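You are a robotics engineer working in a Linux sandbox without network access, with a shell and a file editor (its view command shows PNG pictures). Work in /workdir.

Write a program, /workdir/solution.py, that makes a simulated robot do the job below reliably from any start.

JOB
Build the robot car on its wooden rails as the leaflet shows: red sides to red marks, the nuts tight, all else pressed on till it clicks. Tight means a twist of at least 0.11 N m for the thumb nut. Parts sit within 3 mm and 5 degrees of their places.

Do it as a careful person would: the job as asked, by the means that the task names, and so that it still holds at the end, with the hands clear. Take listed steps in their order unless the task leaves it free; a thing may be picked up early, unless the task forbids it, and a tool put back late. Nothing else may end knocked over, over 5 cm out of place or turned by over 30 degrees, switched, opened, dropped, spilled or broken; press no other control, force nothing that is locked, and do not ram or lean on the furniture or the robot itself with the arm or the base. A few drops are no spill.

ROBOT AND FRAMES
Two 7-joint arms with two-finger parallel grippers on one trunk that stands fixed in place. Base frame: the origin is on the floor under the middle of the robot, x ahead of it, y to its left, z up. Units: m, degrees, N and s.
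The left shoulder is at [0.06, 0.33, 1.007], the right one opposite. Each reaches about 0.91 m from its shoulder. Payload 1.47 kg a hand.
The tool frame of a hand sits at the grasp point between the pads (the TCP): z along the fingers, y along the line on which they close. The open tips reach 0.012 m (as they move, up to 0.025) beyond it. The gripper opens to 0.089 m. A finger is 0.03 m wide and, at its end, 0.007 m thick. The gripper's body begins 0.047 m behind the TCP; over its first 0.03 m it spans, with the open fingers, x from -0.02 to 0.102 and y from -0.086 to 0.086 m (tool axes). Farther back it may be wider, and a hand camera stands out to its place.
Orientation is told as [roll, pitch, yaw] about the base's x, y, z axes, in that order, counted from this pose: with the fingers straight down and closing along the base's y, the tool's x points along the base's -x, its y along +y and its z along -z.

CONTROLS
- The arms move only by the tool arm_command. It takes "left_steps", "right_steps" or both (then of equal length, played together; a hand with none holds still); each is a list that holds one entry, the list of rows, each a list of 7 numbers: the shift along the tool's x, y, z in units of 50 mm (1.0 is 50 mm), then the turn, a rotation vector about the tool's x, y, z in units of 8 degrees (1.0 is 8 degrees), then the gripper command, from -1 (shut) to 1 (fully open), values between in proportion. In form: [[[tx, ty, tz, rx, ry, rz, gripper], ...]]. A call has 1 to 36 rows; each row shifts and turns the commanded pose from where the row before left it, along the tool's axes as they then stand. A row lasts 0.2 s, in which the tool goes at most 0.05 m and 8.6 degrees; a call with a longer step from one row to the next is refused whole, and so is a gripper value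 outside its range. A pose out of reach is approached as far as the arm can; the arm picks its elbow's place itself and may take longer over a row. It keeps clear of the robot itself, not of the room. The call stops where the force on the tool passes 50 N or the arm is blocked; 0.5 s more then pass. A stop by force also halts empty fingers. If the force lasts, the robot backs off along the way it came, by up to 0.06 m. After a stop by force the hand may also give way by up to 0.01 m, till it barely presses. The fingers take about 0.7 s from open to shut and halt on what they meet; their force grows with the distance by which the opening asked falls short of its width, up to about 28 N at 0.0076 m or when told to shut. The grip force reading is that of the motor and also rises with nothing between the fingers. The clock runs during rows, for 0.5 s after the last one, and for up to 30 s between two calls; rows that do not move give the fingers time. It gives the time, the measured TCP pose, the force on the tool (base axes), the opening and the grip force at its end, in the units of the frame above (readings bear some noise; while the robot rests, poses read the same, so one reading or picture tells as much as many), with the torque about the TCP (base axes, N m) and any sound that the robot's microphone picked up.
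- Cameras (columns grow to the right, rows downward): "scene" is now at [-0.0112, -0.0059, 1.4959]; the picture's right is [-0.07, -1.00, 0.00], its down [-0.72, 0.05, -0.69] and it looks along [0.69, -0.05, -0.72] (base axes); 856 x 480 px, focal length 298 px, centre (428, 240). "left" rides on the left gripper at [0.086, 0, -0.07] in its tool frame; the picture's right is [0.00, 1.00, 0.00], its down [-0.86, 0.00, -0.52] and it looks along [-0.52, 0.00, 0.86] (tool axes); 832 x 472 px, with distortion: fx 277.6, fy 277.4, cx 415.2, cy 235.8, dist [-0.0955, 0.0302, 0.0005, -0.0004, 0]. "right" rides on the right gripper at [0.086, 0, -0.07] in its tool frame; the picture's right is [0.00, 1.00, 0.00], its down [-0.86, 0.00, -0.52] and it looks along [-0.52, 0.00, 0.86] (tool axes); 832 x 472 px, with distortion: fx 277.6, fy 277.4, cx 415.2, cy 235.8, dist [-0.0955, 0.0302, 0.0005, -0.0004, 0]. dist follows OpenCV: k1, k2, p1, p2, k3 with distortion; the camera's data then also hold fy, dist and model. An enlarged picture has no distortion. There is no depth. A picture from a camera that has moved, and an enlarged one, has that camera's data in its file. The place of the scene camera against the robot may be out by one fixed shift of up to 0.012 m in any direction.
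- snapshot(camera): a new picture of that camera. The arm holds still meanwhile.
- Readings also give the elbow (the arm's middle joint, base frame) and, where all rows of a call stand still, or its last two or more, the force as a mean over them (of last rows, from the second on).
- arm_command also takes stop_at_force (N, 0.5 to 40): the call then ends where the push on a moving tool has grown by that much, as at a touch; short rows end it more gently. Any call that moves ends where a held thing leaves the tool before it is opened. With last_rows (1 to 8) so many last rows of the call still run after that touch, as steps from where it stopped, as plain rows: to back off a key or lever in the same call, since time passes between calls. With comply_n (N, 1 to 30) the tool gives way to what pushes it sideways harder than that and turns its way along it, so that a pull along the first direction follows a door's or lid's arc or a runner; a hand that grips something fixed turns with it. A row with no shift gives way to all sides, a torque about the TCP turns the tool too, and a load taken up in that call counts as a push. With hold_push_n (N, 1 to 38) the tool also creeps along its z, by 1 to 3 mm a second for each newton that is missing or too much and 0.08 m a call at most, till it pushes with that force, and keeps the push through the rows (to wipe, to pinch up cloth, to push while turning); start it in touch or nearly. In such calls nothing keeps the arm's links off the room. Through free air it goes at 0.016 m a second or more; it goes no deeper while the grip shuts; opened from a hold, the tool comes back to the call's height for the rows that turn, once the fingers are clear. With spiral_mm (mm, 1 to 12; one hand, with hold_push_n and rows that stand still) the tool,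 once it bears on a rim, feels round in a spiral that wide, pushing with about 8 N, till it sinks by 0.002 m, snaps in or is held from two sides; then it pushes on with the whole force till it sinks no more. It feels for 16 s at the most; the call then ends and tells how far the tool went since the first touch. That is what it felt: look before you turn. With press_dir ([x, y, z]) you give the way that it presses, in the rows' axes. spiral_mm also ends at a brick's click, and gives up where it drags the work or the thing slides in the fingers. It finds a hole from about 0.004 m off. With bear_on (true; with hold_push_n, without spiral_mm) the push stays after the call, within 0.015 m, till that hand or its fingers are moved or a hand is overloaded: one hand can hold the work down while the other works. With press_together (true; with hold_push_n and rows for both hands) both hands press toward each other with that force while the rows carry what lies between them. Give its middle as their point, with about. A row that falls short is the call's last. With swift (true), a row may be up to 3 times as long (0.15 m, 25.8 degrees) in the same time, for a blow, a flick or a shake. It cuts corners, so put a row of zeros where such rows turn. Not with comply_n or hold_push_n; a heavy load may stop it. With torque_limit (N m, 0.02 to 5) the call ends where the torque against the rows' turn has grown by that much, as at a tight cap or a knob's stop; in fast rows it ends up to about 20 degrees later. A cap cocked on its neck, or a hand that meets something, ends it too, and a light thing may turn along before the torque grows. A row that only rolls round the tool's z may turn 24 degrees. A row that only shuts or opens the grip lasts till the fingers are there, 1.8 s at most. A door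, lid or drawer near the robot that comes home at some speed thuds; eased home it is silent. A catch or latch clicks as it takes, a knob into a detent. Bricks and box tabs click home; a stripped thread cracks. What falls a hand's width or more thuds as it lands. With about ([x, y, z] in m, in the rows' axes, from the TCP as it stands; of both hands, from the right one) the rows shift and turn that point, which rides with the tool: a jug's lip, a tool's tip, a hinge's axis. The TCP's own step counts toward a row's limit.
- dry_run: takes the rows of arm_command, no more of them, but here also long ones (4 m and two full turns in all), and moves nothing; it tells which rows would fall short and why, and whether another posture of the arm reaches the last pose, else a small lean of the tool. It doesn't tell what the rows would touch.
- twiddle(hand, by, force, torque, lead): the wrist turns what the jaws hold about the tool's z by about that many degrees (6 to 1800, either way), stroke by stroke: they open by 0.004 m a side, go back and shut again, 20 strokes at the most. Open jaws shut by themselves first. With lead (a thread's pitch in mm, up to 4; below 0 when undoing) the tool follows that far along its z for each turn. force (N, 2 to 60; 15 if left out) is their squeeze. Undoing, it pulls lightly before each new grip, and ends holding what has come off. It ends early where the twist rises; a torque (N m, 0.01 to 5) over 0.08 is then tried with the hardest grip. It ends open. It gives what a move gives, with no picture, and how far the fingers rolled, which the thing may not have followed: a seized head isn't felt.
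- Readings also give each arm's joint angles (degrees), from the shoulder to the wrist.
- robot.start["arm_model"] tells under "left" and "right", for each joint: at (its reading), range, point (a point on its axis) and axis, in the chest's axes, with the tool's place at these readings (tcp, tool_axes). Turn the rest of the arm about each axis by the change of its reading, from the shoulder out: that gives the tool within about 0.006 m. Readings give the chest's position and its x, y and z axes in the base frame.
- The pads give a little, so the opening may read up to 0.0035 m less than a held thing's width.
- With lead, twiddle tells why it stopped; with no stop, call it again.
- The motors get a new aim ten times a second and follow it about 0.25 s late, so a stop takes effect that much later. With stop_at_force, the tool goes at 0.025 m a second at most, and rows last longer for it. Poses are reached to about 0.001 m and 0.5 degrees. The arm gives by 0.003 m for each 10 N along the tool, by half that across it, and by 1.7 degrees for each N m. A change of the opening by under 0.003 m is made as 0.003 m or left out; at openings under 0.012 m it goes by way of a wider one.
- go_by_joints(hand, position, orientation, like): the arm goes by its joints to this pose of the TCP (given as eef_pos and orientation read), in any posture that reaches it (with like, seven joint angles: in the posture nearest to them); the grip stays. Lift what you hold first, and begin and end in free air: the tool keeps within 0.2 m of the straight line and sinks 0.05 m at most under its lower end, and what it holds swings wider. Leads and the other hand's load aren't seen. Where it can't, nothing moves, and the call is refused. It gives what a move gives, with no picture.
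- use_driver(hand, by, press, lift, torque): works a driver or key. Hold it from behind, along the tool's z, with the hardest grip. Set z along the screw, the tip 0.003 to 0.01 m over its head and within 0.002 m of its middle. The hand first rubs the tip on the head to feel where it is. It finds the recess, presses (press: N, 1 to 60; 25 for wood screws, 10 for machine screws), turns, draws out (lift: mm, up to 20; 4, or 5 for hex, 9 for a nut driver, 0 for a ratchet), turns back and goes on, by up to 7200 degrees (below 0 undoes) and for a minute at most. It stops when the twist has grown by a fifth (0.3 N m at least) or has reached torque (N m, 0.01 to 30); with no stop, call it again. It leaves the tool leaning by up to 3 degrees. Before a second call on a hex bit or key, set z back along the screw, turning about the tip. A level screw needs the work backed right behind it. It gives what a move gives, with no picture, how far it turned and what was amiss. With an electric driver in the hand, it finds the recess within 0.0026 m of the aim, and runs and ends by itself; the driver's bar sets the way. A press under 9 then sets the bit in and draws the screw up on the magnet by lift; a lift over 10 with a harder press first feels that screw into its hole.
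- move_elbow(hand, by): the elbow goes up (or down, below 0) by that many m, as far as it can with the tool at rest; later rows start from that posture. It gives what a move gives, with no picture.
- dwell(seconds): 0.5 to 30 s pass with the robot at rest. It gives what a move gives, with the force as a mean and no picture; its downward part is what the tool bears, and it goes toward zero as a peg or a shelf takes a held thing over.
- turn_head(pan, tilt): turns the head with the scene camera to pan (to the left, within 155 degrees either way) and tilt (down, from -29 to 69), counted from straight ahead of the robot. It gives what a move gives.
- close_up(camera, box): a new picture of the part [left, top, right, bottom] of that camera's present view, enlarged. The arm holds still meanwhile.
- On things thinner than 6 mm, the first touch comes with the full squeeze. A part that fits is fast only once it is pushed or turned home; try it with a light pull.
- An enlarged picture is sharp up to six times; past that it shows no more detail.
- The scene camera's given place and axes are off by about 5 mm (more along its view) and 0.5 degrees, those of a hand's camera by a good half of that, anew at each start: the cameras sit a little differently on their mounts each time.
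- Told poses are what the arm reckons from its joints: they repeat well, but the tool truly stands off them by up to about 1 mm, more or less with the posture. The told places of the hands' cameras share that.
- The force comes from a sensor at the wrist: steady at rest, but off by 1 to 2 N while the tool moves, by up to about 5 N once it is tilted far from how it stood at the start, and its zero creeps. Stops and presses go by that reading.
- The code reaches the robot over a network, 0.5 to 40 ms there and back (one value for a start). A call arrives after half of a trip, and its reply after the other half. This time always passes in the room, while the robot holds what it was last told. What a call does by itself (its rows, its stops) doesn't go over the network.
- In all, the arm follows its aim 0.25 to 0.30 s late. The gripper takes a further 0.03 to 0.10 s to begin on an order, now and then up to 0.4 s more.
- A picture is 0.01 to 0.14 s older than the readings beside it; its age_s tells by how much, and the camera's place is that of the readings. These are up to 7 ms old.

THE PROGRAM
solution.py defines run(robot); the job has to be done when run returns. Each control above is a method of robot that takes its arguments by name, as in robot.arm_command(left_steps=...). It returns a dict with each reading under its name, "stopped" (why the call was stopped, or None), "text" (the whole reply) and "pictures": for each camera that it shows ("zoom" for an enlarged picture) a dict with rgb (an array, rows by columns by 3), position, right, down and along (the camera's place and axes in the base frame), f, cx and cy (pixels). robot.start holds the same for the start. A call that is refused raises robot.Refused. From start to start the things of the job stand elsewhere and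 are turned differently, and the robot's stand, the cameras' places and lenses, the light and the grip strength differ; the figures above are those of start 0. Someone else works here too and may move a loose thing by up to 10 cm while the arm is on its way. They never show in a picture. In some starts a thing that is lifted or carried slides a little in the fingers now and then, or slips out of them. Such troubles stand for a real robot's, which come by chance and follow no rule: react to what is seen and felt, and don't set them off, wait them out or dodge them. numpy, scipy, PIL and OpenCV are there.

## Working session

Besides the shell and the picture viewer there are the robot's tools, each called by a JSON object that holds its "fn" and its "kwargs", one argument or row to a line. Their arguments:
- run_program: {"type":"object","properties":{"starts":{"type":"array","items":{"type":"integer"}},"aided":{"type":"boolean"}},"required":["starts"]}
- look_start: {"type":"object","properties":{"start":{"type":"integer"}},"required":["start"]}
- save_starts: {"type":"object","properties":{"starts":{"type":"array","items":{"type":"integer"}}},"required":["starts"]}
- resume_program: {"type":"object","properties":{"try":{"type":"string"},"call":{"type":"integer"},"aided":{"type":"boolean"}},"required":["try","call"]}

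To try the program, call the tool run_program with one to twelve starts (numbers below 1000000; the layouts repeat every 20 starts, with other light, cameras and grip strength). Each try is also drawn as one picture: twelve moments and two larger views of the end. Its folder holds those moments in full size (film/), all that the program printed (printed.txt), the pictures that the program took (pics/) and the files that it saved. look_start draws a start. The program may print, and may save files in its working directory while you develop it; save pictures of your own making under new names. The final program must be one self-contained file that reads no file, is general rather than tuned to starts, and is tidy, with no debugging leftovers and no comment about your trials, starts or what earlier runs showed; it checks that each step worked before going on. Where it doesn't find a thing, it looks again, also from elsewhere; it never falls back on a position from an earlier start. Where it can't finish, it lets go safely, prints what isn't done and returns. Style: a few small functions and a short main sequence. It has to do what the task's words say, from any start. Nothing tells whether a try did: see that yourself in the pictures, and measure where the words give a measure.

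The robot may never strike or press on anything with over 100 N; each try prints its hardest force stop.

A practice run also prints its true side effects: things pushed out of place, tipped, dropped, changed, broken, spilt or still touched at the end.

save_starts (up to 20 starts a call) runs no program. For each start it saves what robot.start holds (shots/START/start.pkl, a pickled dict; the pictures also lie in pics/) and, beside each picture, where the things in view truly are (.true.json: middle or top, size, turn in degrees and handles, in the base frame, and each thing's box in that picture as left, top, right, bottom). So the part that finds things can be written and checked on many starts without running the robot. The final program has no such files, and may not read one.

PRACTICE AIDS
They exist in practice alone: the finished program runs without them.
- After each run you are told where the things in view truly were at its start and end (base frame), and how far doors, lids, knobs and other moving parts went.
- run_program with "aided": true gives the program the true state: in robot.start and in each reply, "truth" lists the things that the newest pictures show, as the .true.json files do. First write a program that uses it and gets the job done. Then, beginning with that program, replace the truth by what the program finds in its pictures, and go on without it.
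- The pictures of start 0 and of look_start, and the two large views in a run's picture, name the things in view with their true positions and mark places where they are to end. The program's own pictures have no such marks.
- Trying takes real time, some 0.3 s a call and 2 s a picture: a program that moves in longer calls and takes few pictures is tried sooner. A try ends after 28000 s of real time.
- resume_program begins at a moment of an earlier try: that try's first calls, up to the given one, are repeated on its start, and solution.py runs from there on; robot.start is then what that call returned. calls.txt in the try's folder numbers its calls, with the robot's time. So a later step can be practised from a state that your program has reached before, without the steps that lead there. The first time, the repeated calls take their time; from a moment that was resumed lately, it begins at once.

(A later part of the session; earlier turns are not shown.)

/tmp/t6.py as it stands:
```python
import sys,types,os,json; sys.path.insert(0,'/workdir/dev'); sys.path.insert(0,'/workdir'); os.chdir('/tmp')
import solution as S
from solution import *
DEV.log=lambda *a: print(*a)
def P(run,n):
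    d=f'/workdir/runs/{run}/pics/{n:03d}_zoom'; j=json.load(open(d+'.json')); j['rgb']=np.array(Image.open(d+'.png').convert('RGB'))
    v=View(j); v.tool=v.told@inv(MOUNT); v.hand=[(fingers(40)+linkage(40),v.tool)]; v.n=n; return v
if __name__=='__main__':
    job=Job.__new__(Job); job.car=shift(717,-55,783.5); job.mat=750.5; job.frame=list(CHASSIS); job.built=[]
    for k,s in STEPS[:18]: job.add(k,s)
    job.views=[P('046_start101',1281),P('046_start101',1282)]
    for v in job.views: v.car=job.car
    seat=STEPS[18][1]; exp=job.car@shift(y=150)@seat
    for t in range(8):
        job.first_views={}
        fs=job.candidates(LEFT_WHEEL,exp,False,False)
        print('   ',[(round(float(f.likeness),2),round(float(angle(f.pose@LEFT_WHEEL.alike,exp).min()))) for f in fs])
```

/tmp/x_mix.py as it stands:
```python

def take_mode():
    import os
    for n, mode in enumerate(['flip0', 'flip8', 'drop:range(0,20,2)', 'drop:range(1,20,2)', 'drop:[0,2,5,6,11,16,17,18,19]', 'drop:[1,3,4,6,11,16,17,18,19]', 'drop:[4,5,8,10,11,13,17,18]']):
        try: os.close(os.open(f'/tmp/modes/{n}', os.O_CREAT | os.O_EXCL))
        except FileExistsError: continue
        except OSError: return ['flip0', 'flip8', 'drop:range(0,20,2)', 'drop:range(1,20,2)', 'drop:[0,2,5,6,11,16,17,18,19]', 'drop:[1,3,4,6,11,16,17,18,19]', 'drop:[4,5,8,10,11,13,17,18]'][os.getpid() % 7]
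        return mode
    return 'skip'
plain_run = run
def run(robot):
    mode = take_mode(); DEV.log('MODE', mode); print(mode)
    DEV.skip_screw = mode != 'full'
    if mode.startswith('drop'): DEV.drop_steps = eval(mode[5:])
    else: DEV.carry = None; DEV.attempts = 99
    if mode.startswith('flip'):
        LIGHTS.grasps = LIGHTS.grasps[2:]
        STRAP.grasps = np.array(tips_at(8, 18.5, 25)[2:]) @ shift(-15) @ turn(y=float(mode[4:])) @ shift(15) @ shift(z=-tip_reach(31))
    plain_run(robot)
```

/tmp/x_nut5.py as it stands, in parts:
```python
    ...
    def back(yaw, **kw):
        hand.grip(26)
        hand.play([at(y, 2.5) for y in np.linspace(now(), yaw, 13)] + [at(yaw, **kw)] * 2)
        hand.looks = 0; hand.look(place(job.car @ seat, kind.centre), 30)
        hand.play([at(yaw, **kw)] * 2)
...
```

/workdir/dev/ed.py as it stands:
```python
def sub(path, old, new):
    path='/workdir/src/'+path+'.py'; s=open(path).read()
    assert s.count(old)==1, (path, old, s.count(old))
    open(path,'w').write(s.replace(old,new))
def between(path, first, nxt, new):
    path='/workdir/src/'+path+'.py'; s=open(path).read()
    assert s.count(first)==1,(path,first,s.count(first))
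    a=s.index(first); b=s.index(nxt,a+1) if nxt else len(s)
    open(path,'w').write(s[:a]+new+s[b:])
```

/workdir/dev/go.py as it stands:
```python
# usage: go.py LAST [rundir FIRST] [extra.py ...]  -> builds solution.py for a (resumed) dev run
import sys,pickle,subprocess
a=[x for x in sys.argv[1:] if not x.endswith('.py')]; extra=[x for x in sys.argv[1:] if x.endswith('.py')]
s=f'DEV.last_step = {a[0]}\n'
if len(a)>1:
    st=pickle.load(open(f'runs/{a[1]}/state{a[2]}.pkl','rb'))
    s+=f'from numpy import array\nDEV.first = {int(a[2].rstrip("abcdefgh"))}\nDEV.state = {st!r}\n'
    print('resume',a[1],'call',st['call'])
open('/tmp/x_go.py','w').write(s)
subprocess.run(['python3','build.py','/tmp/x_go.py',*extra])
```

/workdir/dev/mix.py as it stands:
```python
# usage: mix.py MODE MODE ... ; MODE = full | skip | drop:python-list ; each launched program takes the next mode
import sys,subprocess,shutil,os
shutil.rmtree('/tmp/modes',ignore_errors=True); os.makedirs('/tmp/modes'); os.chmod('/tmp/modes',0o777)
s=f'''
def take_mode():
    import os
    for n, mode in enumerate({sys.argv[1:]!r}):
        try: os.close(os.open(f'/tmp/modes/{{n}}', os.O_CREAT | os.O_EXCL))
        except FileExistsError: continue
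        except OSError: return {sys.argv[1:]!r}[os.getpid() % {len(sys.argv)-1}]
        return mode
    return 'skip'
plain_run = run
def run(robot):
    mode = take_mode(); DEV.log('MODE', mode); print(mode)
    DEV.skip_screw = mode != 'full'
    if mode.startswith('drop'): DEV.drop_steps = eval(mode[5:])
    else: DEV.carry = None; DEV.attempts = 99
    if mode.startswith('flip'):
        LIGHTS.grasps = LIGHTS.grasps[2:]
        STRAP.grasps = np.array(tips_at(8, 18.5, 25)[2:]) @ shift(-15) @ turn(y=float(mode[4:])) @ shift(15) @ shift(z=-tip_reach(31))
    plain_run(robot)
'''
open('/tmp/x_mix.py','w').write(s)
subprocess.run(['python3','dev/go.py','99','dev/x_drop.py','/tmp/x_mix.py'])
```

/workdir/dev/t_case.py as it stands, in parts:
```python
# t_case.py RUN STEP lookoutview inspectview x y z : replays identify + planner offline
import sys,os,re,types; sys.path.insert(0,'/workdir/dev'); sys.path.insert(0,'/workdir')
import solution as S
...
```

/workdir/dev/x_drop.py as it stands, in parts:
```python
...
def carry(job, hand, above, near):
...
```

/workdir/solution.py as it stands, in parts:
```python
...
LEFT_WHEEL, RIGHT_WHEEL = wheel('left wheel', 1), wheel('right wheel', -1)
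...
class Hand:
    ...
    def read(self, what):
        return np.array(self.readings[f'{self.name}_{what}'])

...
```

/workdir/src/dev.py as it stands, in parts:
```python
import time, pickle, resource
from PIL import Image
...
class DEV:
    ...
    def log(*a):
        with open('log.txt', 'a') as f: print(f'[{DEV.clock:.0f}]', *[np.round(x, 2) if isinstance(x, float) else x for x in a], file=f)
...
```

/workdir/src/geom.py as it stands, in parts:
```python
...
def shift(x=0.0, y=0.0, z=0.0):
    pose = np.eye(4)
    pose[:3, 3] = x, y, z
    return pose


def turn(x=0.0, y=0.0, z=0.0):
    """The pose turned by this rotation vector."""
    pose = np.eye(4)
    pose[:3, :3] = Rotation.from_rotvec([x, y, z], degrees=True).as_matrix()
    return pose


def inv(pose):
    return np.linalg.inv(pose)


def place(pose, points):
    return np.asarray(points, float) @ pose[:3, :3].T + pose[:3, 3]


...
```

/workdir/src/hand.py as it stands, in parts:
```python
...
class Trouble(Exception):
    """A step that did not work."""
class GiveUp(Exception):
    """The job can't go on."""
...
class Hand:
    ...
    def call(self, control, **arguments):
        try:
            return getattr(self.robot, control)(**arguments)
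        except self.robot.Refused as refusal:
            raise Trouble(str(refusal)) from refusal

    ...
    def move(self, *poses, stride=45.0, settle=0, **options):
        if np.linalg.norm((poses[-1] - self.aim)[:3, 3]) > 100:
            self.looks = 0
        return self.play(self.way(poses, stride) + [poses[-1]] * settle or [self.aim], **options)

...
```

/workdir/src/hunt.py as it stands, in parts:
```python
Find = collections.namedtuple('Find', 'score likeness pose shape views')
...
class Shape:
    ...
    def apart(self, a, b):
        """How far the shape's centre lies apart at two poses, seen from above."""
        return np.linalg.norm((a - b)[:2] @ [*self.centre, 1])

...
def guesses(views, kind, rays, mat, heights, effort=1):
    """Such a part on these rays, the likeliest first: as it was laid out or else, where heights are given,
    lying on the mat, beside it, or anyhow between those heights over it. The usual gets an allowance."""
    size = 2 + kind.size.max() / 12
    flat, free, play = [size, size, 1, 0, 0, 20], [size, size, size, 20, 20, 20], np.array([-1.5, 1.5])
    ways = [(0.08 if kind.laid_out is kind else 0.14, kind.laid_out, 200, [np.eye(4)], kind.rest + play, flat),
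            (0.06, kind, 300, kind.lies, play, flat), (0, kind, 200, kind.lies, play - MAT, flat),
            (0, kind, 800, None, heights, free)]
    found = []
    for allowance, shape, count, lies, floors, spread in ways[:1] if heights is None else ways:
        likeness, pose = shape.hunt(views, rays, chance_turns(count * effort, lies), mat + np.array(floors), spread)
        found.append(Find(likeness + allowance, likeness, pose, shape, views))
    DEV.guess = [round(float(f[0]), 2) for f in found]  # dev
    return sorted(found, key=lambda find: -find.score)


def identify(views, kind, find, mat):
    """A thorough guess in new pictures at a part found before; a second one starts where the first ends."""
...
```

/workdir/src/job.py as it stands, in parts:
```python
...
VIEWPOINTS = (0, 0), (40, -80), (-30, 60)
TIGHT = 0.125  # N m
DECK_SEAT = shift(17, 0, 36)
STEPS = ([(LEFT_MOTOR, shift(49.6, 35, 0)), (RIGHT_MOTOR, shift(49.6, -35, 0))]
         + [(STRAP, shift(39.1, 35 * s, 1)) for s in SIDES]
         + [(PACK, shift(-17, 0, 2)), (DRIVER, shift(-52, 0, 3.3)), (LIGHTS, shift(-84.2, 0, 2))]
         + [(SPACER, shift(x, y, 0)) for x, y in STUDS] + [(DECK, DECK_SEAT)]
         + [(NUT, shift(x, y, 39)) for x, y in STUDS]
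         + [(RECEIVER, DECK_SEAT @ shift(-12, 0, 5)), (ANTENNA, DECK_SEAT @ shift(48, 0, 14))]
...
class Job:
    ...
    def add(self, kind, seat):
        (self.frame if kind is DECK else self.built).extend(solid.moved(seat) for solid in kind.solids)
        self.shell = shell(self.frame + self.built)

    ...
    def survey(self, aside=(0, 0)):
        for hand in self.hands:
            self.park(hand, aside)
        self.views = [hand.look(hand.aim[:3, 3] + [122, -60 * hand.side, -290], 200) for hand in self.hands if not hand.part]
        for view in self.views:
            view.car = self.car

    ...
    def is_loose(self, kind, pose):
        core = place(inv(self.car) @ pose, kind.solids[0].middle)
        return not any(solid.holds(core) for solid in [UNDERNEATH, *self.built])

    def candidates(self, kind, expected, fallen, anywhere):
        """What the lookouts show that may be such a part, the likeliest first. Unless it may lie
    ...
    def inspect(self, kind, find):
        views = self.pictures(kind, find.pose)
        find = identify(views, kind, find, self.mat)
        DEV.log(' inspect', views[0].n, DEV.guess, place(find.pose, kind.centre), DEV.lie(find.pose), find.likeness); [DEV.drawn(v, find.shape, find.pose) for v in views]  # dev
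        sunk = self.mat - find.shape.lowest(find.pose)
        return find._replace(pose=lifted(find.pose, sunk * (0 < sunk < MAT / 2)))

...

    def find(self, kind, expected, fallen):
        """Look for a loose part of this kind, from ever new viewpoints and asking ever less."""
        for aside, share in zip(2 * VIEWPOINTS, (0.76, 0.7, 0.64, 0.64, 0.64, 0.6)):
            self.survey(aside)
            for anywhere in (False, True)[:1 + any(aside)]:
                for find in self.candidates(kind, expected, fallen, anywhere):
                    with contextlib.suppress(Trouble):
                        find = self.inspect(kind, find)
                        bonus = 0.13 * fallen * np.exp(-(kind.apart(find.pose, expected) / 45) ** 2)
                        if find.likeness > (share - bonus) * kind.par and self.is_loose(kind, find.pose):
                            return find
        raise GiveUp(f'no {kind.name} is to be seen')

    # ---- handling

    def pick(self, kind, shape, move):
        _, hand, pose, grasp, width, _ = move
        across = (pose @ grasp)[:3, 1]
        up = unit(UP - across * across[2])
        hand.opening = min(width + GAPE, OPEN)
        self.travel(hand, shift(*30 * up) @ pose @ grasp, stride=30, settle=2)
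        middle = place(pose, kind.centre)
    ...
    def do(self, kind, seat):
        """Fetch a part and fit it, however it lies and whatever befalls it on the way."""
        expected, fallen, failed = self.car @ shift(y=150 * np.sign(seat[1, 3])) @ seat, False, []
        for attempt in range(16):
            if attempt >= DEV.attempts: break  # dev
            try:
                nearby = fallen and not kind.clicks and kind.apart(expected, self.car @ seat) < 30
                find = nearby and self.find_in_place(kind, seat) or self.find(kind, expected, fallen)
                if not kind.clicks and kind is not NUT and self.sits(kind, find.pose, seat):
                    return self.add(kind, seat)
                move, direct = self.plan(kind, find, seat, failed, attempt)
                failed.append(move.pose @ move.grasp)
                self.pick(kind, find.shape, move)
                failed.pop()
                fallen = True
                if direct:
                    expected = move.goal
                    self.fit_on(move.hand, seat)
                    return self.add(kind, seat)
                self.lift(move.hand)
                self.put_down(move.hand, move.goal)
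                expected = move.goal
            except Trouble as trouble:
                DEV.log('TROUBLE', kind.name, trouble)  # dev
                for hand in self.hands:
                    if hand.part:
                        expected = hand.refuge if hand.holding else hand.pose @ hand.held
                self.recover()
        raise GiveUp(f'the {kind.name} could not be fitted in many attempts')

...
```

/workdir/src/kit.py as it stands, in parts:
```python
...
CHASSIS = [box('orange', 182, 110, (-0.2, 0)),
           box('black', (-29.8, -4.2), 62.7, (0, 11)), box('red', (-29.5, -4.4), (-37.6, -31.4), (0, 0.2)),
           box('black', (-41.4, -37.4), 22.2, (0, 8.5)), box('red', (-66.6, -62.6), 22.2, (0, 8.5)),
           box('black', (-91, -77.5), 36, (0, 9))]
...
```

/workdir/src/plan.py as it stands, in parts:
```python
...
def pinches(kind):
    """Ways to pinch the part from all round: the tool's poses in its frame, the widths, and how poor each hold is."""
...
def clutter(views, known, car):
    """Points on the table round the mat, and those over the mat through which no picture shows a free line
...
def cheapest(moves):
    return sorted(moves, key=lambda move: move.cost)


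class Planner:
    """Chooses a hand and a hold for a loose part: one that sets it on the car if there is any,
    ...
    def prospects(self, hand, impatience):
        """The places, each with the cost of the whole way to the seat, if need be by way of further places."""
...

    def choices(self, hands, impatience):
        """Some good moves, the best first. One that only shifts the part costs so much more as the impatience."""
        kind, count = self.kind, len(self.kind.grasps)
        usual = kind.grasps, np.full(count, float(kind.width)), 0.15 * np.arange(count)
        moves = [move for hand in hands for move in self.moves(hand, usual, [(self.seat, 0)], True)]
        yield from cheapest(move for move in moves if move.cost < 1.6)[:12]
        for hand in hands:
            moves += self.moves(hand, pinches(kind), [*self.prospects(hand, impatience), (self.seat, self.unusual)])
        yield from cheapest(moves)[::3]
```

```bash
cd /workdir; python3 - <<'E'
import sys; sys.path.insert(0,'/workdir/dev')
from ed import *
sub('hunt',"kind.laid_out, 200, [np.eye(4)]","kind.laid_out, 600, [np.eye(4)]")
between('plan',"    def choices(self, hands, impatience):",None,'''    def choices(self, hands, impatience):
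        """Some good moves, the best first. One that only shifts the part costs so much more as the impatience.

        A wheel is set on by the hand of its side; the other one can only pass it over.
        """
        kind, count = self.kind, len(self.kind.grasps)
        setters = [hand for hand in hands if hand.side * kind.back[1] >= 0]
        usual = kind.grasps, np.full(count, float(kind.width)), 0.15 * np.arange(count)
        moves = [move for hand in setters for move in self.moves(hand, usual, [(self.seat, 0)], True)]
        yield from cheapest(move for move in moves if move.cost < 1.6)[:12]
        places = {hand: self.prospects(hand, impatience) for hand in setters}
        for hand in hands:
            goals = [*places[hand], (self.seat, self.unusual)] if hand in setters else places[setters[0]]
            moves += self.moves(hand, pinches(kind), goals)
        yield from cheapest(moves)[::3]
''')
between('job',"    def find(self, kind, expected, fallen):","    # ---- handling",'''    def find(self, kind, expected, fallen):
        """Look for a loose part of this kind, from ever new viewpoints and asking ever less.
        A wheel on the car's other side comes last."""
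        def across(pose):
            return kind.back[1] * place(inv(self.car) @ pose, kind.centre)[1] < -55

        for aside, share in zip(2 * VIEWPOINTS, SHARES):
            self.survey(aside)
            for anywhere in (False, True)[:1 + any(aside)]:
                for find in self.candidates(kind, expected, fallen, anywhere):
                    if share > SHARES[-1] and across(find.pose) and not across(expected):
                        continue
                    with contextlib.suppress(Trouble):
                        find = self.inspect(kind, find)
                        bonus = 0.13 * fallen * np.exp(-(kind.apart(find.pose, expected) / 45) ** 2)
                        if find.likeness > (share - bonus) * kind.par and self.is_loose(kind, find.pose):
                            return find
        raise GiveUp(f'no {kind.name} is to be seen')

''')
sub('job',"TIGHT = 0.125  # N m\n","SHARES = 0.76, 0.7, 0.64, 0.64, 0.64, 0.6  # of a part's usual likeness, as asked for in one search after another\nTIGHT = 0.125  # N m\n")
sub('job',"""                self.pick(kind, find.shape, move)
                failed.pop()
""","""                self.pick(kind, find.shape, move)
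""")
sub('job',"""                expected = move.goal
            except Trouble as trouble:
                DEV.log('TROUBLE', kind.name, trouble)  # dev
                for hand in self.hands:
                    if hand.part:
                        expected = hand.refuge if hand.holding else hand.pose @ hand.held
""","""                expected, failed = move.goal, failed[:-1]
            except Trouble:
                DEV.log('TROUBLE', kind.name, sys.exc_info()[1])  # dev
                for hand in self.hands:
                    if hand.part and hand.holding:
                        expected = hand.refuge
                    elif hand.part:  # a slip says nothing against the hold
                        expected, failed = hand.pose @ hand.held, failed[:-1]
""")
sub('dev',"import time, pickle, resource","import sys, time, pickle, resource")
sub('hand',"            raise Trouble(str(refusal)) from refusal","            DEV.log('REFUSED', control, refusal)  # dev\n            raise Trouble(str(refusal)) from refusal")
E
python3 build.py; sed -n '/    def do(self/,/def stand_clear/p' src/job.py; cat dev/x_drop.py; sed -n '/^def \|^hands\|^class /p' dev/t_graph.py; cat dev/t_case.py | head -40
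```

```text
    def do(self, kind, seat):
        """Fetch a part and fit it, however it lies and whatever befalls it on the way."""
        expected, fallen, failed = self.car @ shift(y=150 * np.sign(seat[1, 3])) @ seat, False, []
        for attempt in range(16):
            if attempt >= DEV.attempts: break  # dev
            try:
                nearby = fallen and not kind.clicks and kind.apart(expected, self.car @ seat) < 30
                find = nearby and self.find_in_place(kind, seat) or self.find(kind, expected, fallen)
                if not kind.clicks and kind is not NUT and self.sits(kind, find.pose, seat):
                    return self.add(kind, seat)
                move, direct = self.plan(kind, find, seat, failed, attempt)
                failed.append(move.pose @ move.grasp)
                self.pick(kind, find.shape, move)
                fallen = True
                if direct:
                    expected = move.goal
                    self.fit_on(move.hand, seat)
                    return self.add(kind, seat)
                self.lift(move.hand)
                self.put_down(move.hand, move.goal)
                expected, failed = move.goal, failed[:-1]
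            except Trouble:
                DEV.log('TROUBLE', kind.name, sys.exc_info()[1])  # dev
                for hand in self.hands:
                    if hand.part and hand.holding:
                        expected = hand.refuge
                    elif hand.part:  # a slip says nothing against the hold
                        expected, failed = hand.pose @ hand.held, failed[:-1]
                self.recover()
        raise GiveUp(f'the {kind.name} could not be fitted in many attempts')

    def stand_clear(self):
DEV.skip_screw = True
DEV.attempts = 9
DEV.dropped = set()
DEV.drop_steps = getattr(DEV, 'drop_steps', range(20))
def carry(job, hand, above, near):
    import random
    if DEV.step in DEV.dropped or DEV.step not in DEV.drop_steps: return
    DEV.dropped.add(DEV.step)
    rnd = random.Random(int(1e4 * abs(hand.correction[0, 3])) + 1000 * DEV.step)
    height = job.safe_height(hand, [hand.aim, *hand.way([above], 25, 15)])
    ends = [at_height(end, max(height, end[2, 3])) for end in (hand.aim, above)]
    way = hand.way([*ends, above], 25) + [above] * 3
    hover = len(way)
    way += hand.way([above, near], 10)[len(hand.way([above], 10)):] + [near] * 2
    cut = rnd.randrange(1, len(way))
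    way = (way + [near] * 2)[:cut + 2]
    width = hand.gap
    hand.play(way, [hand.opening] * cut + [min(width + 12, OPEN)] * 2)
    hand.opening = min(width + 12, OPEN)
    hand.play([hand.aim] * 3)
    DEV.log('DROP', hand.part.name, 'cut', cut, 'hover', hover, 'at', place(inv(job.car) @ hand.aim @ hand.held, hand.part.centre))
    raise Trouble('injected')
DEV.carry = carry
class H:
hands=[H(1),H(-1)]; car=shift(716.5,-55,784); mat=751
def one(a):
# t_case.py RUN STEP lookoutview inspectview x y z : replays identify + planner offline
import sys,os,re,types; sys.path.insert(0,'/workdir/dev'); sys.path.insert(0,'/workdir')
import solution as S
from solution import *
from loadv import load
from t_graph import hands
def case(run,k,a,b,c):
    st=pickle.load(open(f'/workdir/runs/{run}/state{k}.pkl','rb')); car=np.array(st['car']); mat=st['mat']; kind,seat=STEPS[k]
    V=lambda n: load(f'/workdir/runs/{run}/v{n:03d}.pkl',S)
    outs,views=[V(a),V(a+1)],[V(b),V(b+1)]
    built=CHASSIS+[s.moved(t) for kk,t in STEPS[:k] for s in kk.solids]
    f=identify(views,kind,Find(0,0,shift(*np.array(c)-kind.centre),kind,views[:1]),mat)
    pts=clutter(outs+views,[(built,car),(f.shape.solids,f.pose)],car)
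    return kind,f,Planner(kind,f.pose,car@seat,mat,place(car,shell(built)),pts,[]),pts,outs
if __name__=='__main__':
    run,k,a,b=sys.argv[1],*map(int,sys.argv[2:5]); kind,f,P,pts,outs=case(run,k,a,b,list(map(float,sys.argv[5:8])))
    print(DEV.lie(f.pose),f.likeness,'low',kind.lowest(f.pose)-P.mat,P.mat)
    hand=hands[int(f.pose[1,3]<-55)]
    goals=P.prospects(hand,0); up=[g for g in goals if abs(g[0][2,2])>.9]; print('goals',len(goals),min(g[1] for g in goals),min(g[1] for g in up))
    for gs in goals,up:
        for m in P.moves(hand,pinches(kind),gs)[:30:8]:
            print(round(m.cost,2),'w',round(m.width),DEV.tool(m.pose@m.grasp),DEV.lie(m.goal),DEV.tool(m.goal@m.grasp),'crowd',round(P.crowding(m.pose@m.grasp,m.width),2),round(P.crowding(m.goal@m.grasp,m.width),2),'strain',strain(hand,np.array([m.pose@m.grasp,m.goal@m.grasp]),m.width,P.mat,DROP))
    im=np.zeros((800,1800,3),np.uint8)
    for p in pts[np.argsort(pts[:,2])]: cv2.circle(im,(int(900-2*(p[1]+55)),int(2*(890-p[0]))),3,[(80,80,255),(0,200,255),(0,255,0),(255,255,0),(255,120,0),(255,0,0)][min(5,int((p[2]-P.mat)/10.2))],-1)
    cv2.circle(im,(int(900-2*(f.pose[1,3]+55)),int(2*(890-f.pose[0,3]))),10,(255,255,255),-1)
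    Image.fromarray(np.vstack([im,cv2.resize(np.hstack([v.rgb for v in outs]),(1800,510))])).resize((1350,982)).save('/tmp/a.png')
```

```bash
cd /tmp; cat > /tmp/t11.py <<'E'
from t6 import *
from t_graph import hands
job=Job.__new__(Job); job.car=shift(717,-55,783.5); job.mat=750.5; job.frame=list(CHASSIS); job.built=[]
for k,s in STEPS[:18]: job.add(k,s)
outs=[P('046_start101',n) for n in (1281,1282)]; views=[P('046_start101',n) for n in (1284,1286)]
kind,seat=STEPS[18]
f=identify(views,kind,Find(0,0,shift(*np.array([811,-204,782])-kind.centre),kind,views[:1]),job.mat); print(f.likeness,DEV.guess)
pts=clutter(outs+views,[job.whole,(f.shape.solids,f.pose)],job.car)
def show(kind,pose,seat):
    t=time.time(); Pl=Planner(kind,pose,job.car@seat,job.mat,place(job.car,job.shell),pts,[])
    ms=list(Pl.choices(hands,0)); print(kind.name,len(ms),round(time.time()-t,1))
    for m in ms[:2]: DEV.move(kind,m,Pl.seat)
    return ms and ms[0].goal is not Pl.seat and ms[0].goal
for k,pose in (18,f.pose),(19,shift(810,90,782)@turn(z=180)):
    kind,seat=STEPS[k]
    for _ in range(3):
        pose=show(kind,pose,seat)
        if pose is False or len(pose)==0: break
E
python3 t11.py
```

```text
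0.564127955197907 [0.52, 0.5, 0.28, 0.54]
left wheel 10 17.8
  plan right 2.6543321426274535 w 38.099609375 at (809,-203,807 lean 29 yaw 0 roll 0) to (array([600.,  65.]), 'up +z tilt 0 x@-120') (602,68,802 lean 22 yaw 60 roll 0)
  plan right 2.676985855083312 w 38.099609375 at (795,-203,802 lean 29 yaw 0 roll 0) to (array([600.,  65.]), 'up +z tilt 0 x@-120') (595,56,799 lean 22 yaw 60 roll 0)
left wheel 37 2.7
  plan left 0.51690685486157 w 62.0 at (609,59,795 lean -0 yaw -30 roll -5) to seat (768,18,807 lean 0 yaw 90 roll 25)
  plan left 0.5250692796193034 w 62.0 at (607,56,794 lean -0 yaw -30 roll -20) to seat (768,18,807 lean 0 yaw 90 roll 25)
right wheel 20 20.3
  plan left 4.341534883245157 w 11.953125 at (797,60,804 lean 0 yaw 90 roll 30) to (array([ 600., -155.]), 'up +z tilt 0 x@60') (579,-143,807 lean -0 yaw -30 roll 0)
  plan left 4.854398176630396 w 26.12744140625 at (761,90,779 lean 60 yaw -0 roll 0) to (array([ 600., -155.]), 'up +z tilt 0 x@150') (565,-128,804 lean 30 yaw -30 roll 0)
right wheel 29 2.1
  plan right 0.4748419054303904 w 62.0 at (608,-163,795 lean 0 yaw -30 roll -10) to seat (768,-128,807 lean 0 yaw -90 roll -25)
  plan right 0.6275340667928324 w 62.0 at (609,-161,795 lean 0 yaw -30 roll -3) to seat (767,-128,806 lean 0 yaw -90 roll -33)
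```

```bash
cd /workdir; python3 - <<'E'
p='dev/mix.py'; s=open(p).read()
s=s.replace("    if mode.startswith('flip'):","""    if mode == 'cross':
        plain_find, asked = Job.find, []
        def find(job, kind, expected, fallen):
            if kind is LEFT_WHEEL and not asked: asked.append(1); expected = job.car @ shift(90, -150, 0) @ turn(z=180)
            return plain_find(job, kind, expected, fallen)
        Job.find = find
    if mode.startswith('flip'):""")
open(p,'w').write(s)
E
python3 dev/mix.py cross cross 'drop:[18,19]' 'drop:[7,8,9,10,18,19]' 'drop:[16,17,18,19]' 'drop:[1,3,5,7,9,19]' 'drop:[11,12,13,14,15,18]'; tail -25 solution.py
```

```text
def take_mode():
    import os
    for n, mode in enumerate(['cross', 'cross', 'drop:[18,19]', 'drop:[7,8,9,10,18,19]', 'drop:[16,17,18,19]', 'drop:[1,3,5,7,9,19]', 'drop:[11,12,13,14,15,18]']):
        try: os.close(os.open(f'/tmp/modes/{n}', os.O_CREAT | os.O_EXCL))
        except FileExistsError: continue
        except OSError: return ['cross', 'cross', 'drop:[18,19]', 'drop:[7,8,9,10,18,19]', 'drop:[16,17,18,19]', 'drop:[1,3,5,7,9,19]', 'drop:[11,12,13,14,15,18]'][os.getpid() % 7]
        return mode
    return 'skip'
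plain_run = run
def run(robot):
    mode = take_mode(); DEV.log('MODE', mode); print(mode)
    DEV.skip_screw = mode != 'full'
    if mode.startswith('drop'): DEV.drop_steps = eval(mode[5:])
    else: DEV.carry = None; DEV.attempts = 99
    if mode == 'cross':
        plain_find, asked = Job.find, []
        def find(job, kind, expected, fallen):
            if kind is LEFT_WHEEL and not asked: asked.append(1); expected = job.car @ shift(90, -150, 0) @ turn(z=180)
            return plain_find(job, kind, expected, fallen)
        Job.find = find
    if mode.startswith('flip'):
        LIGHTS.grasps = LIGHTS.grasps[2:]
        STRAP.grasps = np.array(tips_at(8, 18.5, 25)[2:]) @ shift(-15) @ turn(y=float(mode[4:])) @ shift(15) @ shift(z=-tip_reach(31))
    plain_run(robot)
```

{"fn": "run_program", "kwargs": {
  "starts": [101,79,80,81,82,83,84]
}}

```text
start 101: the program ran to its end; ended at 1118 s after 664 calls; force stops 0; side effects: none; picture: runs/047_start101/film.png
truly, at the start (base frame, m): gear motor middle [0.607, 0.085, 0.762], turned 177.0 degrees; gear motor middle [0.606, -0.195, 0.762], turned 3.0 degrees; long spacer middle [0.712, 0.08, 0.769], turned -90.0 degrees; long spacer middle [0.712, -0.19, 0.769], turned -90.0 degrees; long spacer middle [0.712, 0.13, 0.769], turned -90.0 degrees; long spacer middle [0.712, -0.24, 0.769], turned -90.0 degrees; upper deck middle [0.774, 0.235, 0.77], turned -90.0 degrees; motor strap middle [0.587, 0.15, 0.763], turned -90.0 degrees; motor strap middle [0.587, -0.26, 0.763], turned -90.0 degrees; green power pack middle [0.652, -0.27, 0.765], turned -90.0 degrees; motor driver unit middle [0.652, 0.16, 0.764], turned -90.0 degrees; headlight bar middle [0.586, -0.355, 0.764], turned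 -90.0 degrees; thumb nut middle [0.747, -0.32, 0.757], turned -90.0 degrees; thumb nut middle [0.747, -0.37, 0.757], turned -90.0 degrees; thumb nut middle [0.697, -0.32, 0.757], turned -90.0 degrees; thumb nut middle [0.697, -0.37, 0.757], turned -90.0 degrees
truly, at the end (base frame, m): gear motor middle [0.756, -0.014, 0.795], turned 90.0 degrees; gear motor middle [0.756, -0.095, 0.795], turned 91.0 degrees; long spacer middle [0.672, -0.01, 0.802], turned -172.0 degrees; long spacer middle [0.673, -0.1, 0.802], turned -135.0 degrees; long spacer middle [0.8, -0.017, 0.802], turned -81.0 degrees; long spacer middle [0.8, -0.093, 0.802], turned -81.0 degrees; upper deck middle [0.737, -0.055, 0.827], turned -90.0 degrees; motor strap middle [0.758, -0.019, 0.798], turned -90.0 degrees; motor strap middle [0.758, -0.089, 0.798], turned -90.0 degrees; green power pack middle [0.702, -0.055, 0.799], turned -90.0 degrees; motor driver unit middle [0.667, -0.055, 0.799], turned -90.0 degrees; headlight bar middle [0.635, -0.055, 0.798], turned -90.0 degrees; thumb nut middle [0.672, -0.01, 0.833], turned -85.0 degrees; thumb nut middle [0.672, -0.1, 0.833], turned -84.0 degrees; thumb nut middle [0.8, -0.016, 0.833], turned -90.0 degrees; thumb nut middle [0.8, -0.092, 0.833], turned -93.0 degrees
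drop:[7,8,9,10,18,19]

start 79: the program ran to its end; ended at 1291 s after 768 calls; force stops 0; side effects: none; picture: runs/047_start79/film.png
truly, at the start (base frame, m): gear motor middle [0.607, 0.085, 0.762], turned 177.0 degrees; gear motor middle [0.606, -0.195, 0.762], turned 3.0 degrees; long spacer middle [0.712, 0.08, 0.769], turned -90.0 degrees; long spacer middle [0.712, -0.19, 0.769], turned -90.0 degrees; long spacer middle [0.712, 0.13, 0.769], turned -90.0 degrees; long spacer middle [0.712, -0.24, 0.769], turned -90.0 degrees; upper deck middle [0.774, 0.235, 0.77], turned -90.0 degrees; motor strap middle [0.587, 0.15, 0.763], turned -90.0 degrees; motor strap middle [0.587, -0.26, 0.763], turned -90.0 degrees; green power pack middle [0.652, -0.27, 0.765], turned -90.0 degrees; motor driver unit middle [0.652, 0.16, 0.764], turned -90.0 degrees; headlight bar middle [0.586, -0.355, 0.764], turned -90.0 degrees; thumb nut middle [0.747, -0.32, 0.757], turned -90.0 degrees; thumb nut middle [0.747, -0.37, 0.757], turned -90.0 degrees; thumb nut middle [0.697, -0.32, 0.757], turned -90.0 degrees; thumb nut middle [0.697, -0.37, 0.757], turned -90.0 degrees
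truly, at the end (base frame, m): gear motor middle [0.756, -0.014, 0.795], turned 90.0 degrees; gear motor middle [0.756, -0.095, 0.795], turned 91.0 degrees; long spacer middle [0.672, -0.01, 0.802], turned -80.0 degrees; long spacer middle [0.673, -0.1, 0.802], turned -103.0 degrees; long spacer middle [0.8, -0.016, 0.802], turned -71.0 degrees; long spacer middle [0.8, -0.093, 0.802], turned -87.0 degrees; upper deck middle [0.736, -0.055, 0.827], turned -90.0 degrees; motor strap middle [0.758, -0.02, 0.798], turned -90.0 degrees; motor strap middle [0.758, -0.09, 0.798], turned -90.0 degrees; green power pack middle [0.702, -0.055, 0.8], turned -89.0 degrees; motor driver unit middle [0.667, -0.055, 0.799], turned -90.0 degrees; headlight bar middle [0.635, -0.055, 0.798], turned -90.0 degrees; thumb nut middle [0.8, -0.092, 0.833], turned -93.0 degrees; thumb nut middle [0.672, -0.1, 0.833], turned -84.0 degrees; thumb nut middle [0.8, -0.016, 0.833], turned -75.0 degrees; thumb nut middle [0.672, -0.01, 0.833], turned -98.0 degrees
drop:[16,17,18,19]

start 80: the program ran to its end; ended at 1189 s after 717 calls; force stops 0; side effects: none; picture: runs/047_start80/film.png
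truly, at the start (base frame, m): gear motor middle [0.607, 0.085, 0.762], turned 177.0 degrees; gear motor middle [0.606, -0.195, 0.762], turned 3.0 degrees; long spacer middle [0.712, 0.08, 0.769], turned -90.0 degrees; long spacer middle [0.712, -0.19, 0.769], turned -90.0 degrees; long spacer middle [0.712, 0.13, 0.769], turned -90.0 degrees; long spacer middle [0.712, -0.24, 0.769], turned -90.0 degrees; upper deck middle [0.774, 0.235, 0.77], turned -90.0 degrees; motor strap middle [0.587, 0.15, 0.763], turned -90.0 degrees; motor strap middle [0.587, -0.26, 0.763], turned -90.0 degrees; green power pack middle [0.652, -0.27, 0.765], turned -90.0 degrees; motor driver unit middle [0.652, 0.16, 0.764], turned -90.0 degrees; headlight bar middle [0.586, -0.355, 0.764], turned -90.0 degrees; thumb nut middle [0.747, -0.32, 0.757], turned -90.0 degrees; thumb nut middle [0.747, -0.37, 0.757], turned -90.0 degrees; thumb nut middle [0.697, -0.32, 0.757], turned -90.0 degrees; thumb nut middle [0.697, -0.37, 0.757], turned -90.0 degrees
truly, at the end (base frame, m): gear motor middle [0.755, -0.013, 0.795], turned 90.0 degrees; gear motor middle [0.756, -0.094, 0.795], turned 90.0 degrees; long spacer middle [0.672, -0.009, 0.802], turned -89.0 degrees; long spacer middle [0.673, -0.1, 0.802], turned -99.0 degrees; long spacer middle [0.8, -0.015, 0.802], turned -114.0 degrees; long spacer middle [0.801, -0.092, 0.802], turned -99.0 degrees; upper deck middle [0.736, -0.053, 0.828], turned -90.0 degrees; motor strap middle [0.758, -0.019, 0.798], turned -90.0 degrees; motor strap middle [0.758, -0.089, 0.798], turned -90.0 degrees; green power pack middle [0.702, -0.054, 0.799], turned -90.0 degrees; motor driver unit middle [0.667, -0.054, 0.799], turned -90.0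 degrees; headlight bar middle [0.635, -0.055, 0.798], turned -90.0 degrees; thumb nut middle [0.672, -0.009, 0.833], turned -98.0 degrees; thumb nut middle [0.672, -0.099, 0.833], turned -93.0 degrees; thumb nut middle [0.8, -0.015, 0.833], turned -92.0 degrees; thumb nut middle [0.8, -0.091, 0.833], turned -91.0 degrees
drop:[1,3,5,7,9,19]

start 81: the program ran to its end; ended at 1032 s after 621 calls; force stops 0; side effects: none; picture: runs/047_start81/film.png
truly, at the start (base frame, m): gear motor middle [0.607, 0.085, 0.762], turned 177.0 degrees; gear motor middle [0.606, -0.195, 0.762], turned 3.0 degrees; long spacer middle [0.712, 0.08, 0.769], turned -90.0 degrees; long spacer middle [0.712, -0.19, 0.769], turned -90.0 degrees; long spacer middle [0.712, 0.13, 0.769], turned -90.0 degrees; long spacer middle [0.712, -0.24, 0.769], turned -90.0 degrees; upper deck middle [0.774, 0.235, 0.77], turned -90.0 degrees; motor strap middle [0.587, 0.15, 0.763], turned -90.0 degrees; motor strap middle [0.587, -0.26, 0.763], turned -90.0 degrees; green power pack middle [0.652, -0.27, 0.765], turned -90.0 degrees; motor driver unit middle [0.652, 0.16, 0.764], turned -90.0 degrees; headlight bar middle [0.586, -0.355, 0.764], turned -90.0 degrees; thumb nut middle [0.747, -0.32, 0.757], turned -90.0 degrees; thumb nut middle [0.747, -0.37, 0.757], turned -90.0 degrees; thumb nut middle [0.697, -0.32, 0.757], turned -90.0 degrees; thumb nut middle [0.697, -0.37, 0.757], turned -90.0 degrees
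truly, at the end (base frame, m): gear motor middle [0.756, -0.014, 0.795], turned 90.0 degrees; gear motor middle [0.756, -0.095, 0.795], turned 91.0 degrees; long spacer middle [0.672, -0.01, 0.802], turned -82.0 degrees; long spacer middle [0.673, -0.1, 0.802], turned -98.0 degrees; long spacer middle [0.8, -0.016, 0.802], turned -84.0 degrees; long spacer middle [0.8, -0.093, 0.802], turned -97.0 degrees; upper deck middle [0.736, -0.054, 0.827], turned -90.0 degrees; motor strap middle [0.758, -0.019, 0.798], turned -90.0 degrees; motor strap middle [0.758, -0.089, 0.798], turned -90.0 degrees; green power pack middle [0.702, -0.055, 0.799], turned -90.0 degrees; motor driver unit middle [0.667, -0.055, 0.799], turned -90.0 degrees; headlight bar middle [0.635, -0.055, 0.798], turned -90.0 degrees; thumb nut middle [0.672, -0.01, 0.833], turned -79.0 degrees; thumb nut middle [0.672, -0.1, 0.833], turned -93.0 degrees; thumb nut middle [0.8, -0.016, 0.833], turned -86.0 degrees; thumb nut middle [0.8, -0.092, 0.833], turned -105.0 degrees
cross

start 82: the program ran to its end; ended at 1365 s after 808 calls; force stops 0; side effects: none; picture: runs/047_start82/film.png
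truly, at the start (base frame, m): gear motor middle [0.607, 0.085, 0.762], turned 177.0 degrees; gear motor middle [0.606, -0.195, 0.762], turned 3.0 degrees; long spacer middle [0.712, 0.08, 0.769], turned -90.0 degrees; long spacer middle [0.712, -0.19, 0.769], turned -90.0 degrees; long spacer middle [0.712, 0.13, 0.769], turned -90.0 degrees; long spacer middle [0.712, -0.24, 0.769], turned -90.0 degrees; upper deck middle [0.774, 0.235, 0.77], turned -90.0 degrees; motor strap middle [0.587, 0.15, 0.763], turned -90.0 degrees; motor strap middle [0.587, -0.26, 0.763], turned -90.0 degrees; green power pack middle [0.652, -0.27, 0.765], turned -90.0 degrees; motor driver unit middle [0.652, 0.16, 0.764], turned -90.0 degrees; headlight bar middle [0.586, -0.355, 0.764], turned -90.0 degrees; thumb nut middle [0.747, -0.32, 0.757], turned -90.0 degrees; thumb nut middle [0.747, -0.37, 0.757], turned -90.0 degrees; thumb nut middle [0.697, -0.32, 0.757], turned -90.0 degrees; thumb nut middle [0.697, -0.37, 0.757], turned -90.0 degrees
truly, at the end (base frame, m): gear motor middle [0.755, -0.013, 0.795], turned 90.0 degrees; gear motor middle [0.755, -0.094, 0.795], turned 90.0 degrees; long spacer middle [0.671, -0.009, 0.802], turned -83.0 degrees; long spacer middle [0.672, -0.099, 0.802], turned -95.0 degrees; long spacer middle [0.799, -0.015, 0.802], turned -94.0 degrees; long spacer middle [0.8, -0.091, 0.802], turned -94.0 degrees; upper deck middle [0.735, -0.054, 0.828], turned -90.0 degrees; motor strap middle [0.757, -0.018, 0.798], turned -90.0 degrees; motor strap middle [0.757, -0.088, 0.798], turned -90.0 degrees; green power pack middle [0.701, -0.053, 0.799], turned -90.0 degrees; motor driver unit middle [0.666, -0.054, 0.799], turned -90.0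 degrees; headlight bar middle [0.634, -0.054, 0.798], turned -90.0 degrees; thumb nut middle [0.799, -0.015, 0.833], turned -101.0 degrees; thumb nut middle [0.672, -0.099, 0.833], turned -96.0 degrees; thumb nut middle [0.8, -0.091, 0.833], turned -128.0 degrees; thumb nut middle [0.671, -0.009, 0.833], turned -112.0 degrees
drop:[11,12,13,14,15,18]

start 83: the program ran to its end; ended at 948 s after 589 calls; force stops 0; side effects: none; picture: runs/047_start83/film.png
truly, at the start (base frame, m): gear motor middle [0.607, 0.085, 0.762], turned 177.0 degrees; gear motor middle [0.606, -0.195, 0.762], turned 3.0 degrees; long spacer middle [0.712, 0.08, 0.769], turned -90.0 degrees; long spacer middle [0.712, -0.19, 0.769], turned -90.0 degrees; long spacer middle [0.712, 0.13, 0.769], turned -90.0 degrees; long spacer middle [0.712, -0.24, 0.769], turned -90.0 degrees; upper deck middle [0.774, 0.235, 0.77], turned -90.0 degrees; motor strap middle [0.587, 0.15, 0.763], turned -90.0 degrees; motor strap middle [0.587, -0.26, 0.763], turned -90.0 degrees; green power pack middle [0.652, -0.27, 0.765], turned -90.0 degrees; motor driver unit middle [0.652, 0.16, 0.764], turned -90.0 degrees; headlight bar middle [0.586, -0.355, 0.764], turned -90.0 degrees; thumb nut middle [0.747, -0.32, 0.757], turned -90.0 degrees; thumb nut middle [0.747, -0.37, 0.757], turned -90.0 degrees; thumb nut middle [0.697, -0.32, 0.757], turned -90.0 degrees; thumb nut middle [0.697, -0.37, 0.757], turned -90.0 degrees
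truly, at the end (base frame, m): gear motor middle [0.755, -0.014, 0.795], turned 90.0 degrees; gear motor middle [0.756, -0.095, 0.795], turned 90.0 degrees; long spacer middle [0.672, -0.01, 0.802], turned -86.0 degrees; long spacer middle [0.672, -0.101, 0.802], turned -107.0 degrees; long spacer middle [0.8, -0.017, 0.802], turned -83.0 degrees; long spacer middle [0.8, -0.093, 0.802], turned -86.0 degrees; upper deck middle [0.736, -0.055, 0.827], turned -90.0 degrees; motor strap middle [0.757, -0.02, 0.798], turned -90.0 degrees; motor strap middle [0.758, -0.09, 0.798], turned -90.0 degrees; green power pack middle [0.702, -0.055, 0.8], turned -90.0 degrees; motor driver unit middle [0.667, -0.055, 0.799], turned -90.0 degrees; headlight bar middle [0.634, -0.056, 0.798], turned -90.0 degrees; thumb nut middle [0.671, -0.01, 0.833], turned -92.0 degrees; thumb nut middle [0.672, -0.1, 0.833], turned -93.0 degrees; thumb nut middle [0.799, -0.017, 0.833], turned -86.0 degrees; thumb nut middle [0.8, -0.093, 0.833], turned -91.0 degrees
drop:[18,19]

start 84: the program ran to its end; ended at 1030 s after 627 calls; force stops 0; side effects: none; picture: runs/047_start84/film.png
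truly, at the start (base frame, m): gear motor middle [0.607, 0.085, 0.762], turned 177.0 degrees; gear motor middle [0.606, -0.195, 0.762], turned 3.0 degrees; long spacer middle [0.712, 0.08, 0.769], turned -90.0 degrees; long spacer middle [0.712, -0.19, 0.769], turned -90.0 degrees; long spacer middle [0.712, 0.13, 0.769], turned -90.0 degrees; long spacer middle [0.712, -0.24, 0.769], turned -90.0 degrees; upper deck middle [0.774, 0.235, 0.77], turned -90.0 degrees; motor strap middle [0.587, 0.15, 0.763], turned -90.0 degrees; motor strap middle [0.587, -0.26, 0.763], turned -90.0 degrees; green power pack middle [0.652, -0.27, 0.765], turned -90.0 degrees; motor driver unit middle [0.652, 0.16, 0.764], turned -90.0 degrees; headlight bar middle [0.586, -0.355, 0.764], turned -90.0 degrees; thumb nut middle [0.747, -0.32, 0.757], turned -90.0 degrees; thumb nut middle [0.747, -0.37, 0.757], turned -90.0 degrees; thumb nut middle [0.697, -0.32, 0.757], turned -90.0 degrees; thumb nut middle [0.697, -0.37, 0.757], turned -90.0 degrees
truly, at the end (base frame, m): gear motor middle [0.755, -0.014, 0.795], turned 91.0 degrees; gear motor middle [0.756, -0.095, 0.795], turned 91.0 degrees; long spacer middle [0.672, -0.01, 0.802], turned -71.0 degrees; long spacer middle [0.672, -0.1, 0.802], turned -98.0 degrees; long spacer middle [0.8, -0.016, 0.802], turned -94.0 degrees; long spacer middle [0.8, -0.092, 0.802], turned -96.0 degrees; upper deck middle [0.736, -0.054, 0.827], turned -90.0 degrees; motor strap middle [0.757, -0.019, 0.798], turned -90.0 degrees; motor strap middle [0.758, -0.089, 0.798], turned -90.0 degrees; green power pack middle [0.702, -0.054, 0.8], turned -90.0 degrees; motor driver unit middle [0.667, -0.055, 0.799], turned -90.0 degrees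; headlight bar middle [0.634, -0.055, 0.798], turned -90.0 degrees; thumb nut middle [0.671, -0.01, 0.833], turned -79.0 degrees; thumb nut middle [0.672, -0.1, 0.833], turned -92.0 degrees; thumb nut middle [0.799, -0.016, 0.833], turned -94.0 degrees; thumb nut middle [0.8, -0.092, 0.833], turned -111.0 degrees
cross
```

```bash
cd /workdir; for r in runs/047_*; do echo "== $r $(grep -m1 MODE $r/log.txt)"; grep -h "REFUSED\|FAILED\|TROUBLE\|DROP" $r/log.txt | cut -c1-150; done; echo; sed -n '/=== 18/,$p' runs/047_start81/log.txt | grep "find\|plan\|inspect\|===\|TROUBLE\|down" | cut -c1-190
```

```text
== runs/047_start101 [0] MODE drop:[7,8,9,10,18,19]
[344] DROP spacer cut 12 hover 15 at [80.99 38.   82.18]
[344] TROUBLE spacer injected
[384] DROP spacer cut 13 hover 15 at [ 81.   -38.    81.43]
[384] TROUBLE spacer injected
[422] DROP spacer cut 4 hover 12 at [-26.01  89.56  81.33]
[422] TROUBLE spacer injected
[524] DROP spacer cut 15 hover 12 at [-47.   -45.    70.97]
[524] TROUBLE spacer injected
[857] DROP left wheel cut 4 hover 12 at [ 73.17 113.04  95.16]
[857] TROUBLE left wheel injected
[1000] DROP right wheel cut 5 hover 12 at [ 65.14 -95.21  95.48]
[1000] TROUBLE right wheel injected
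== runs/047_start79 [0] MODE drop:[16,17,18,19]
[173] TROUBLE strap the part has slipped out of the fingers
[321] TROUBLE motor driver the motor driver has moved
[786] DROP receiver cut 7 hover 21 at [-63.4  181.43  74.23]
[786] TROUBLE receiver injected
[865] DROP antenna cut 8 hover 19 at [  80.26 -147.73  104.16]
[865] TROUBLE antenna injected
[1074] DROP left wheel cut 11 hover 12 at [57.04 77.07 85.78]
[1074] TROUBLE left wheel injected
[1219] DROP right wheel cut 22 hover 12 at [ 57.1  -77.05  11.2 ]
[1219] TROUBLE right wheel injected
== runs/047_start80 [0] MODE drop:[1,3,5,7,9,19]
[97] DROP right motor cut 12 hover 16 at [ 36.62 -40.23  75.13]
[97] TROUBLE right motor injected
[268] DROP strap cut 16 hover 18 at [ 39.11 -35.    76.37]
[268] TROUBLE strap injected
[421] DROP motor driver cut 6 hover 17 at [-59.94 119.42  76.08]
[421] TROUBLE motor driver injected
[531] DROP spacer cut 5 hover 15 at [ 31.55 122.21  82.2 ]
[531] TROUBLE spacer injected
[641] DROP spacer cut 7 hover 12 at [-47.   45.   81.4]
[641] TROUBLE spacer injected
[1070] DROP right wheel cut 7 hover 12 at [ 57.09 -76.95  94.76]
[1070] TROUBLE right wheel injected
== runs/047_start81 [0] MODE cross
[570] TROUBLE thumb nut the thumb nut has moved
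== runs/047_start82 [0] MODE drop:[11,12,13,14,15,18]
[241] TROUBLE power pack the power pack does not click
[565] DROP upper deck cut 20 hover 20 at [-53.     0.    61.75]
[565] TROUBLE upper deck injected
[638] DROP thumb nut cut 22 hover 21 at [81.   38.   58.85]
[638] TROUBLE thumb nut injected
[808] DROP thumb nut cut 14 hover 18 at [ 81.01 -38.    69.95]
[808] TROUBLE thumb nut injected
[850] TROUBLE thumb nut something is in the way to the thumb nut
[973] DROP thumb nut cut 7 hover 23 at [ -30.8  -194.97   69.78]
[973] TROUBLE thumb nut injected
[1004] TROUBLE thumb nut the part has slipped out of the fingers
[1078] DROP thumb nut cut 11 hover 20 at [ -28.01 -112.42   70.5 ]
[1078] TROUBLE thumb nut injected
[1234] DROP left wheel cut 10 hover 12 at [56.81 77.07 95.63]
[1234] TROUBLE left wheel injected
== runs/047_start83 [0] MODE drop:[18,19]
[778] DROP left wheel cut 14 hover 12 at [57.05 77.05 57.73]
[778] TROUBLE left wheel injected
[877] DROP right wheel cut 16 hover 12 at [ 57.1  -77.03  39.22]
[877] TROUBLE right wheel injected
== runs/047_start84 [0] MODE cross
[571] TROUBLE thumb nut the part has slipped out of the fingers

[788] === 18 call 497 wall 879 cpu 159 MB 556
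[791] find left wheel 146 2  0.59[ 809. -206.  780.] 0.61[808.  94. 780.]
[801]  inspect 148 [0.57, 0.56, 0.29, 0.53] [ 809.75 -205.55  779.97] up +z tilt 0 x@180 0.5
[801]   plan right 2.68 w 38.1 at (789,-206,786 lean 45 yaw -0 roll 0) to (array([600.  ,  64.52]), 'up +z tilt 0 x@-120') (592,52,795 lean 15 yaw 60 roll 0)
[834]   down [ 0.45 -0.04 -1.29] [ 0.9 -0.2 -0.3]
[841] find left wheel 152 2  0.92[598.  66. 780.] 0.64[808.  93. 779.]
[847]  inspect 154 [0.66, 0.63, 0.32, 0.62] [599.83  65.32 779.7 ] up +z tilt 0 x@-120 0.59
[847]   plan left 0.53 w 62.0 at (609,59,794 lean -0 yaw -30 roll -5) to seat (771,18,806 lean -0 yaw 90 roll 25)
[891] === 19 call 548 wall 1022 cpu 186 MB 569
[898] find right wheel 159 1  0.55[809.  92. 779.]
[902] find right wheel 161 2  0.73[810.  90. 781.] 0.58[809. 102. 782.]
[902] find right wheel 161 1 any 0.59[810.  92. 779.]
[912] find right wheel 163 1  0.52[808.  92. 780.]
[912] find right wheel 163 2 any 0.37[808.  91. 780.] 0.11[737.  63. 857.]
[919] find right wheel 165 1  0.55[808.  92. 781.]
[922] find right wheel 167 1  0.71[809. 103. 780.]
[922] find right wheel 167 1 any 0.60[809. 102. 781.]
[929] find right wheel 169 1  0.54[808.  92. 780.]
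[936]  inspect 171 [0.62, 0.63, 0.26, 0.58] [809.32  91.27 780.51] up +x tilt 0 z@-0 0.57
[936]   plan left 2.74 w 38.1 at (792,91,794 lean 30 yaw -0 roll 0) to (array([ 600.  , -167.64]), 'up +z tilt 0 x@120') (591,-153,794 lean 30 yaw -60 roll 0)
[968]   down [ 0.52 -0.04 -0.89] [1.  0.2 0.2]
[974] find right wheel 175 1  0.86[ 600. -169.  781.]
[981]  inspect 177 [0.62, 0.61, 0.26, 0.61] [ 602.86 -170.25  780.38] up +z tilt 0 x@120 0.54
[981]   plan right 0.48 w 62.0 at (612,-164,794 lean -0 yaw 30 roll 5) to seat (769,-130,805 lean -0 yaw -90 roll -25)
[1025] === 20 call 619 wall 1207 cpu 223 MB 573
```

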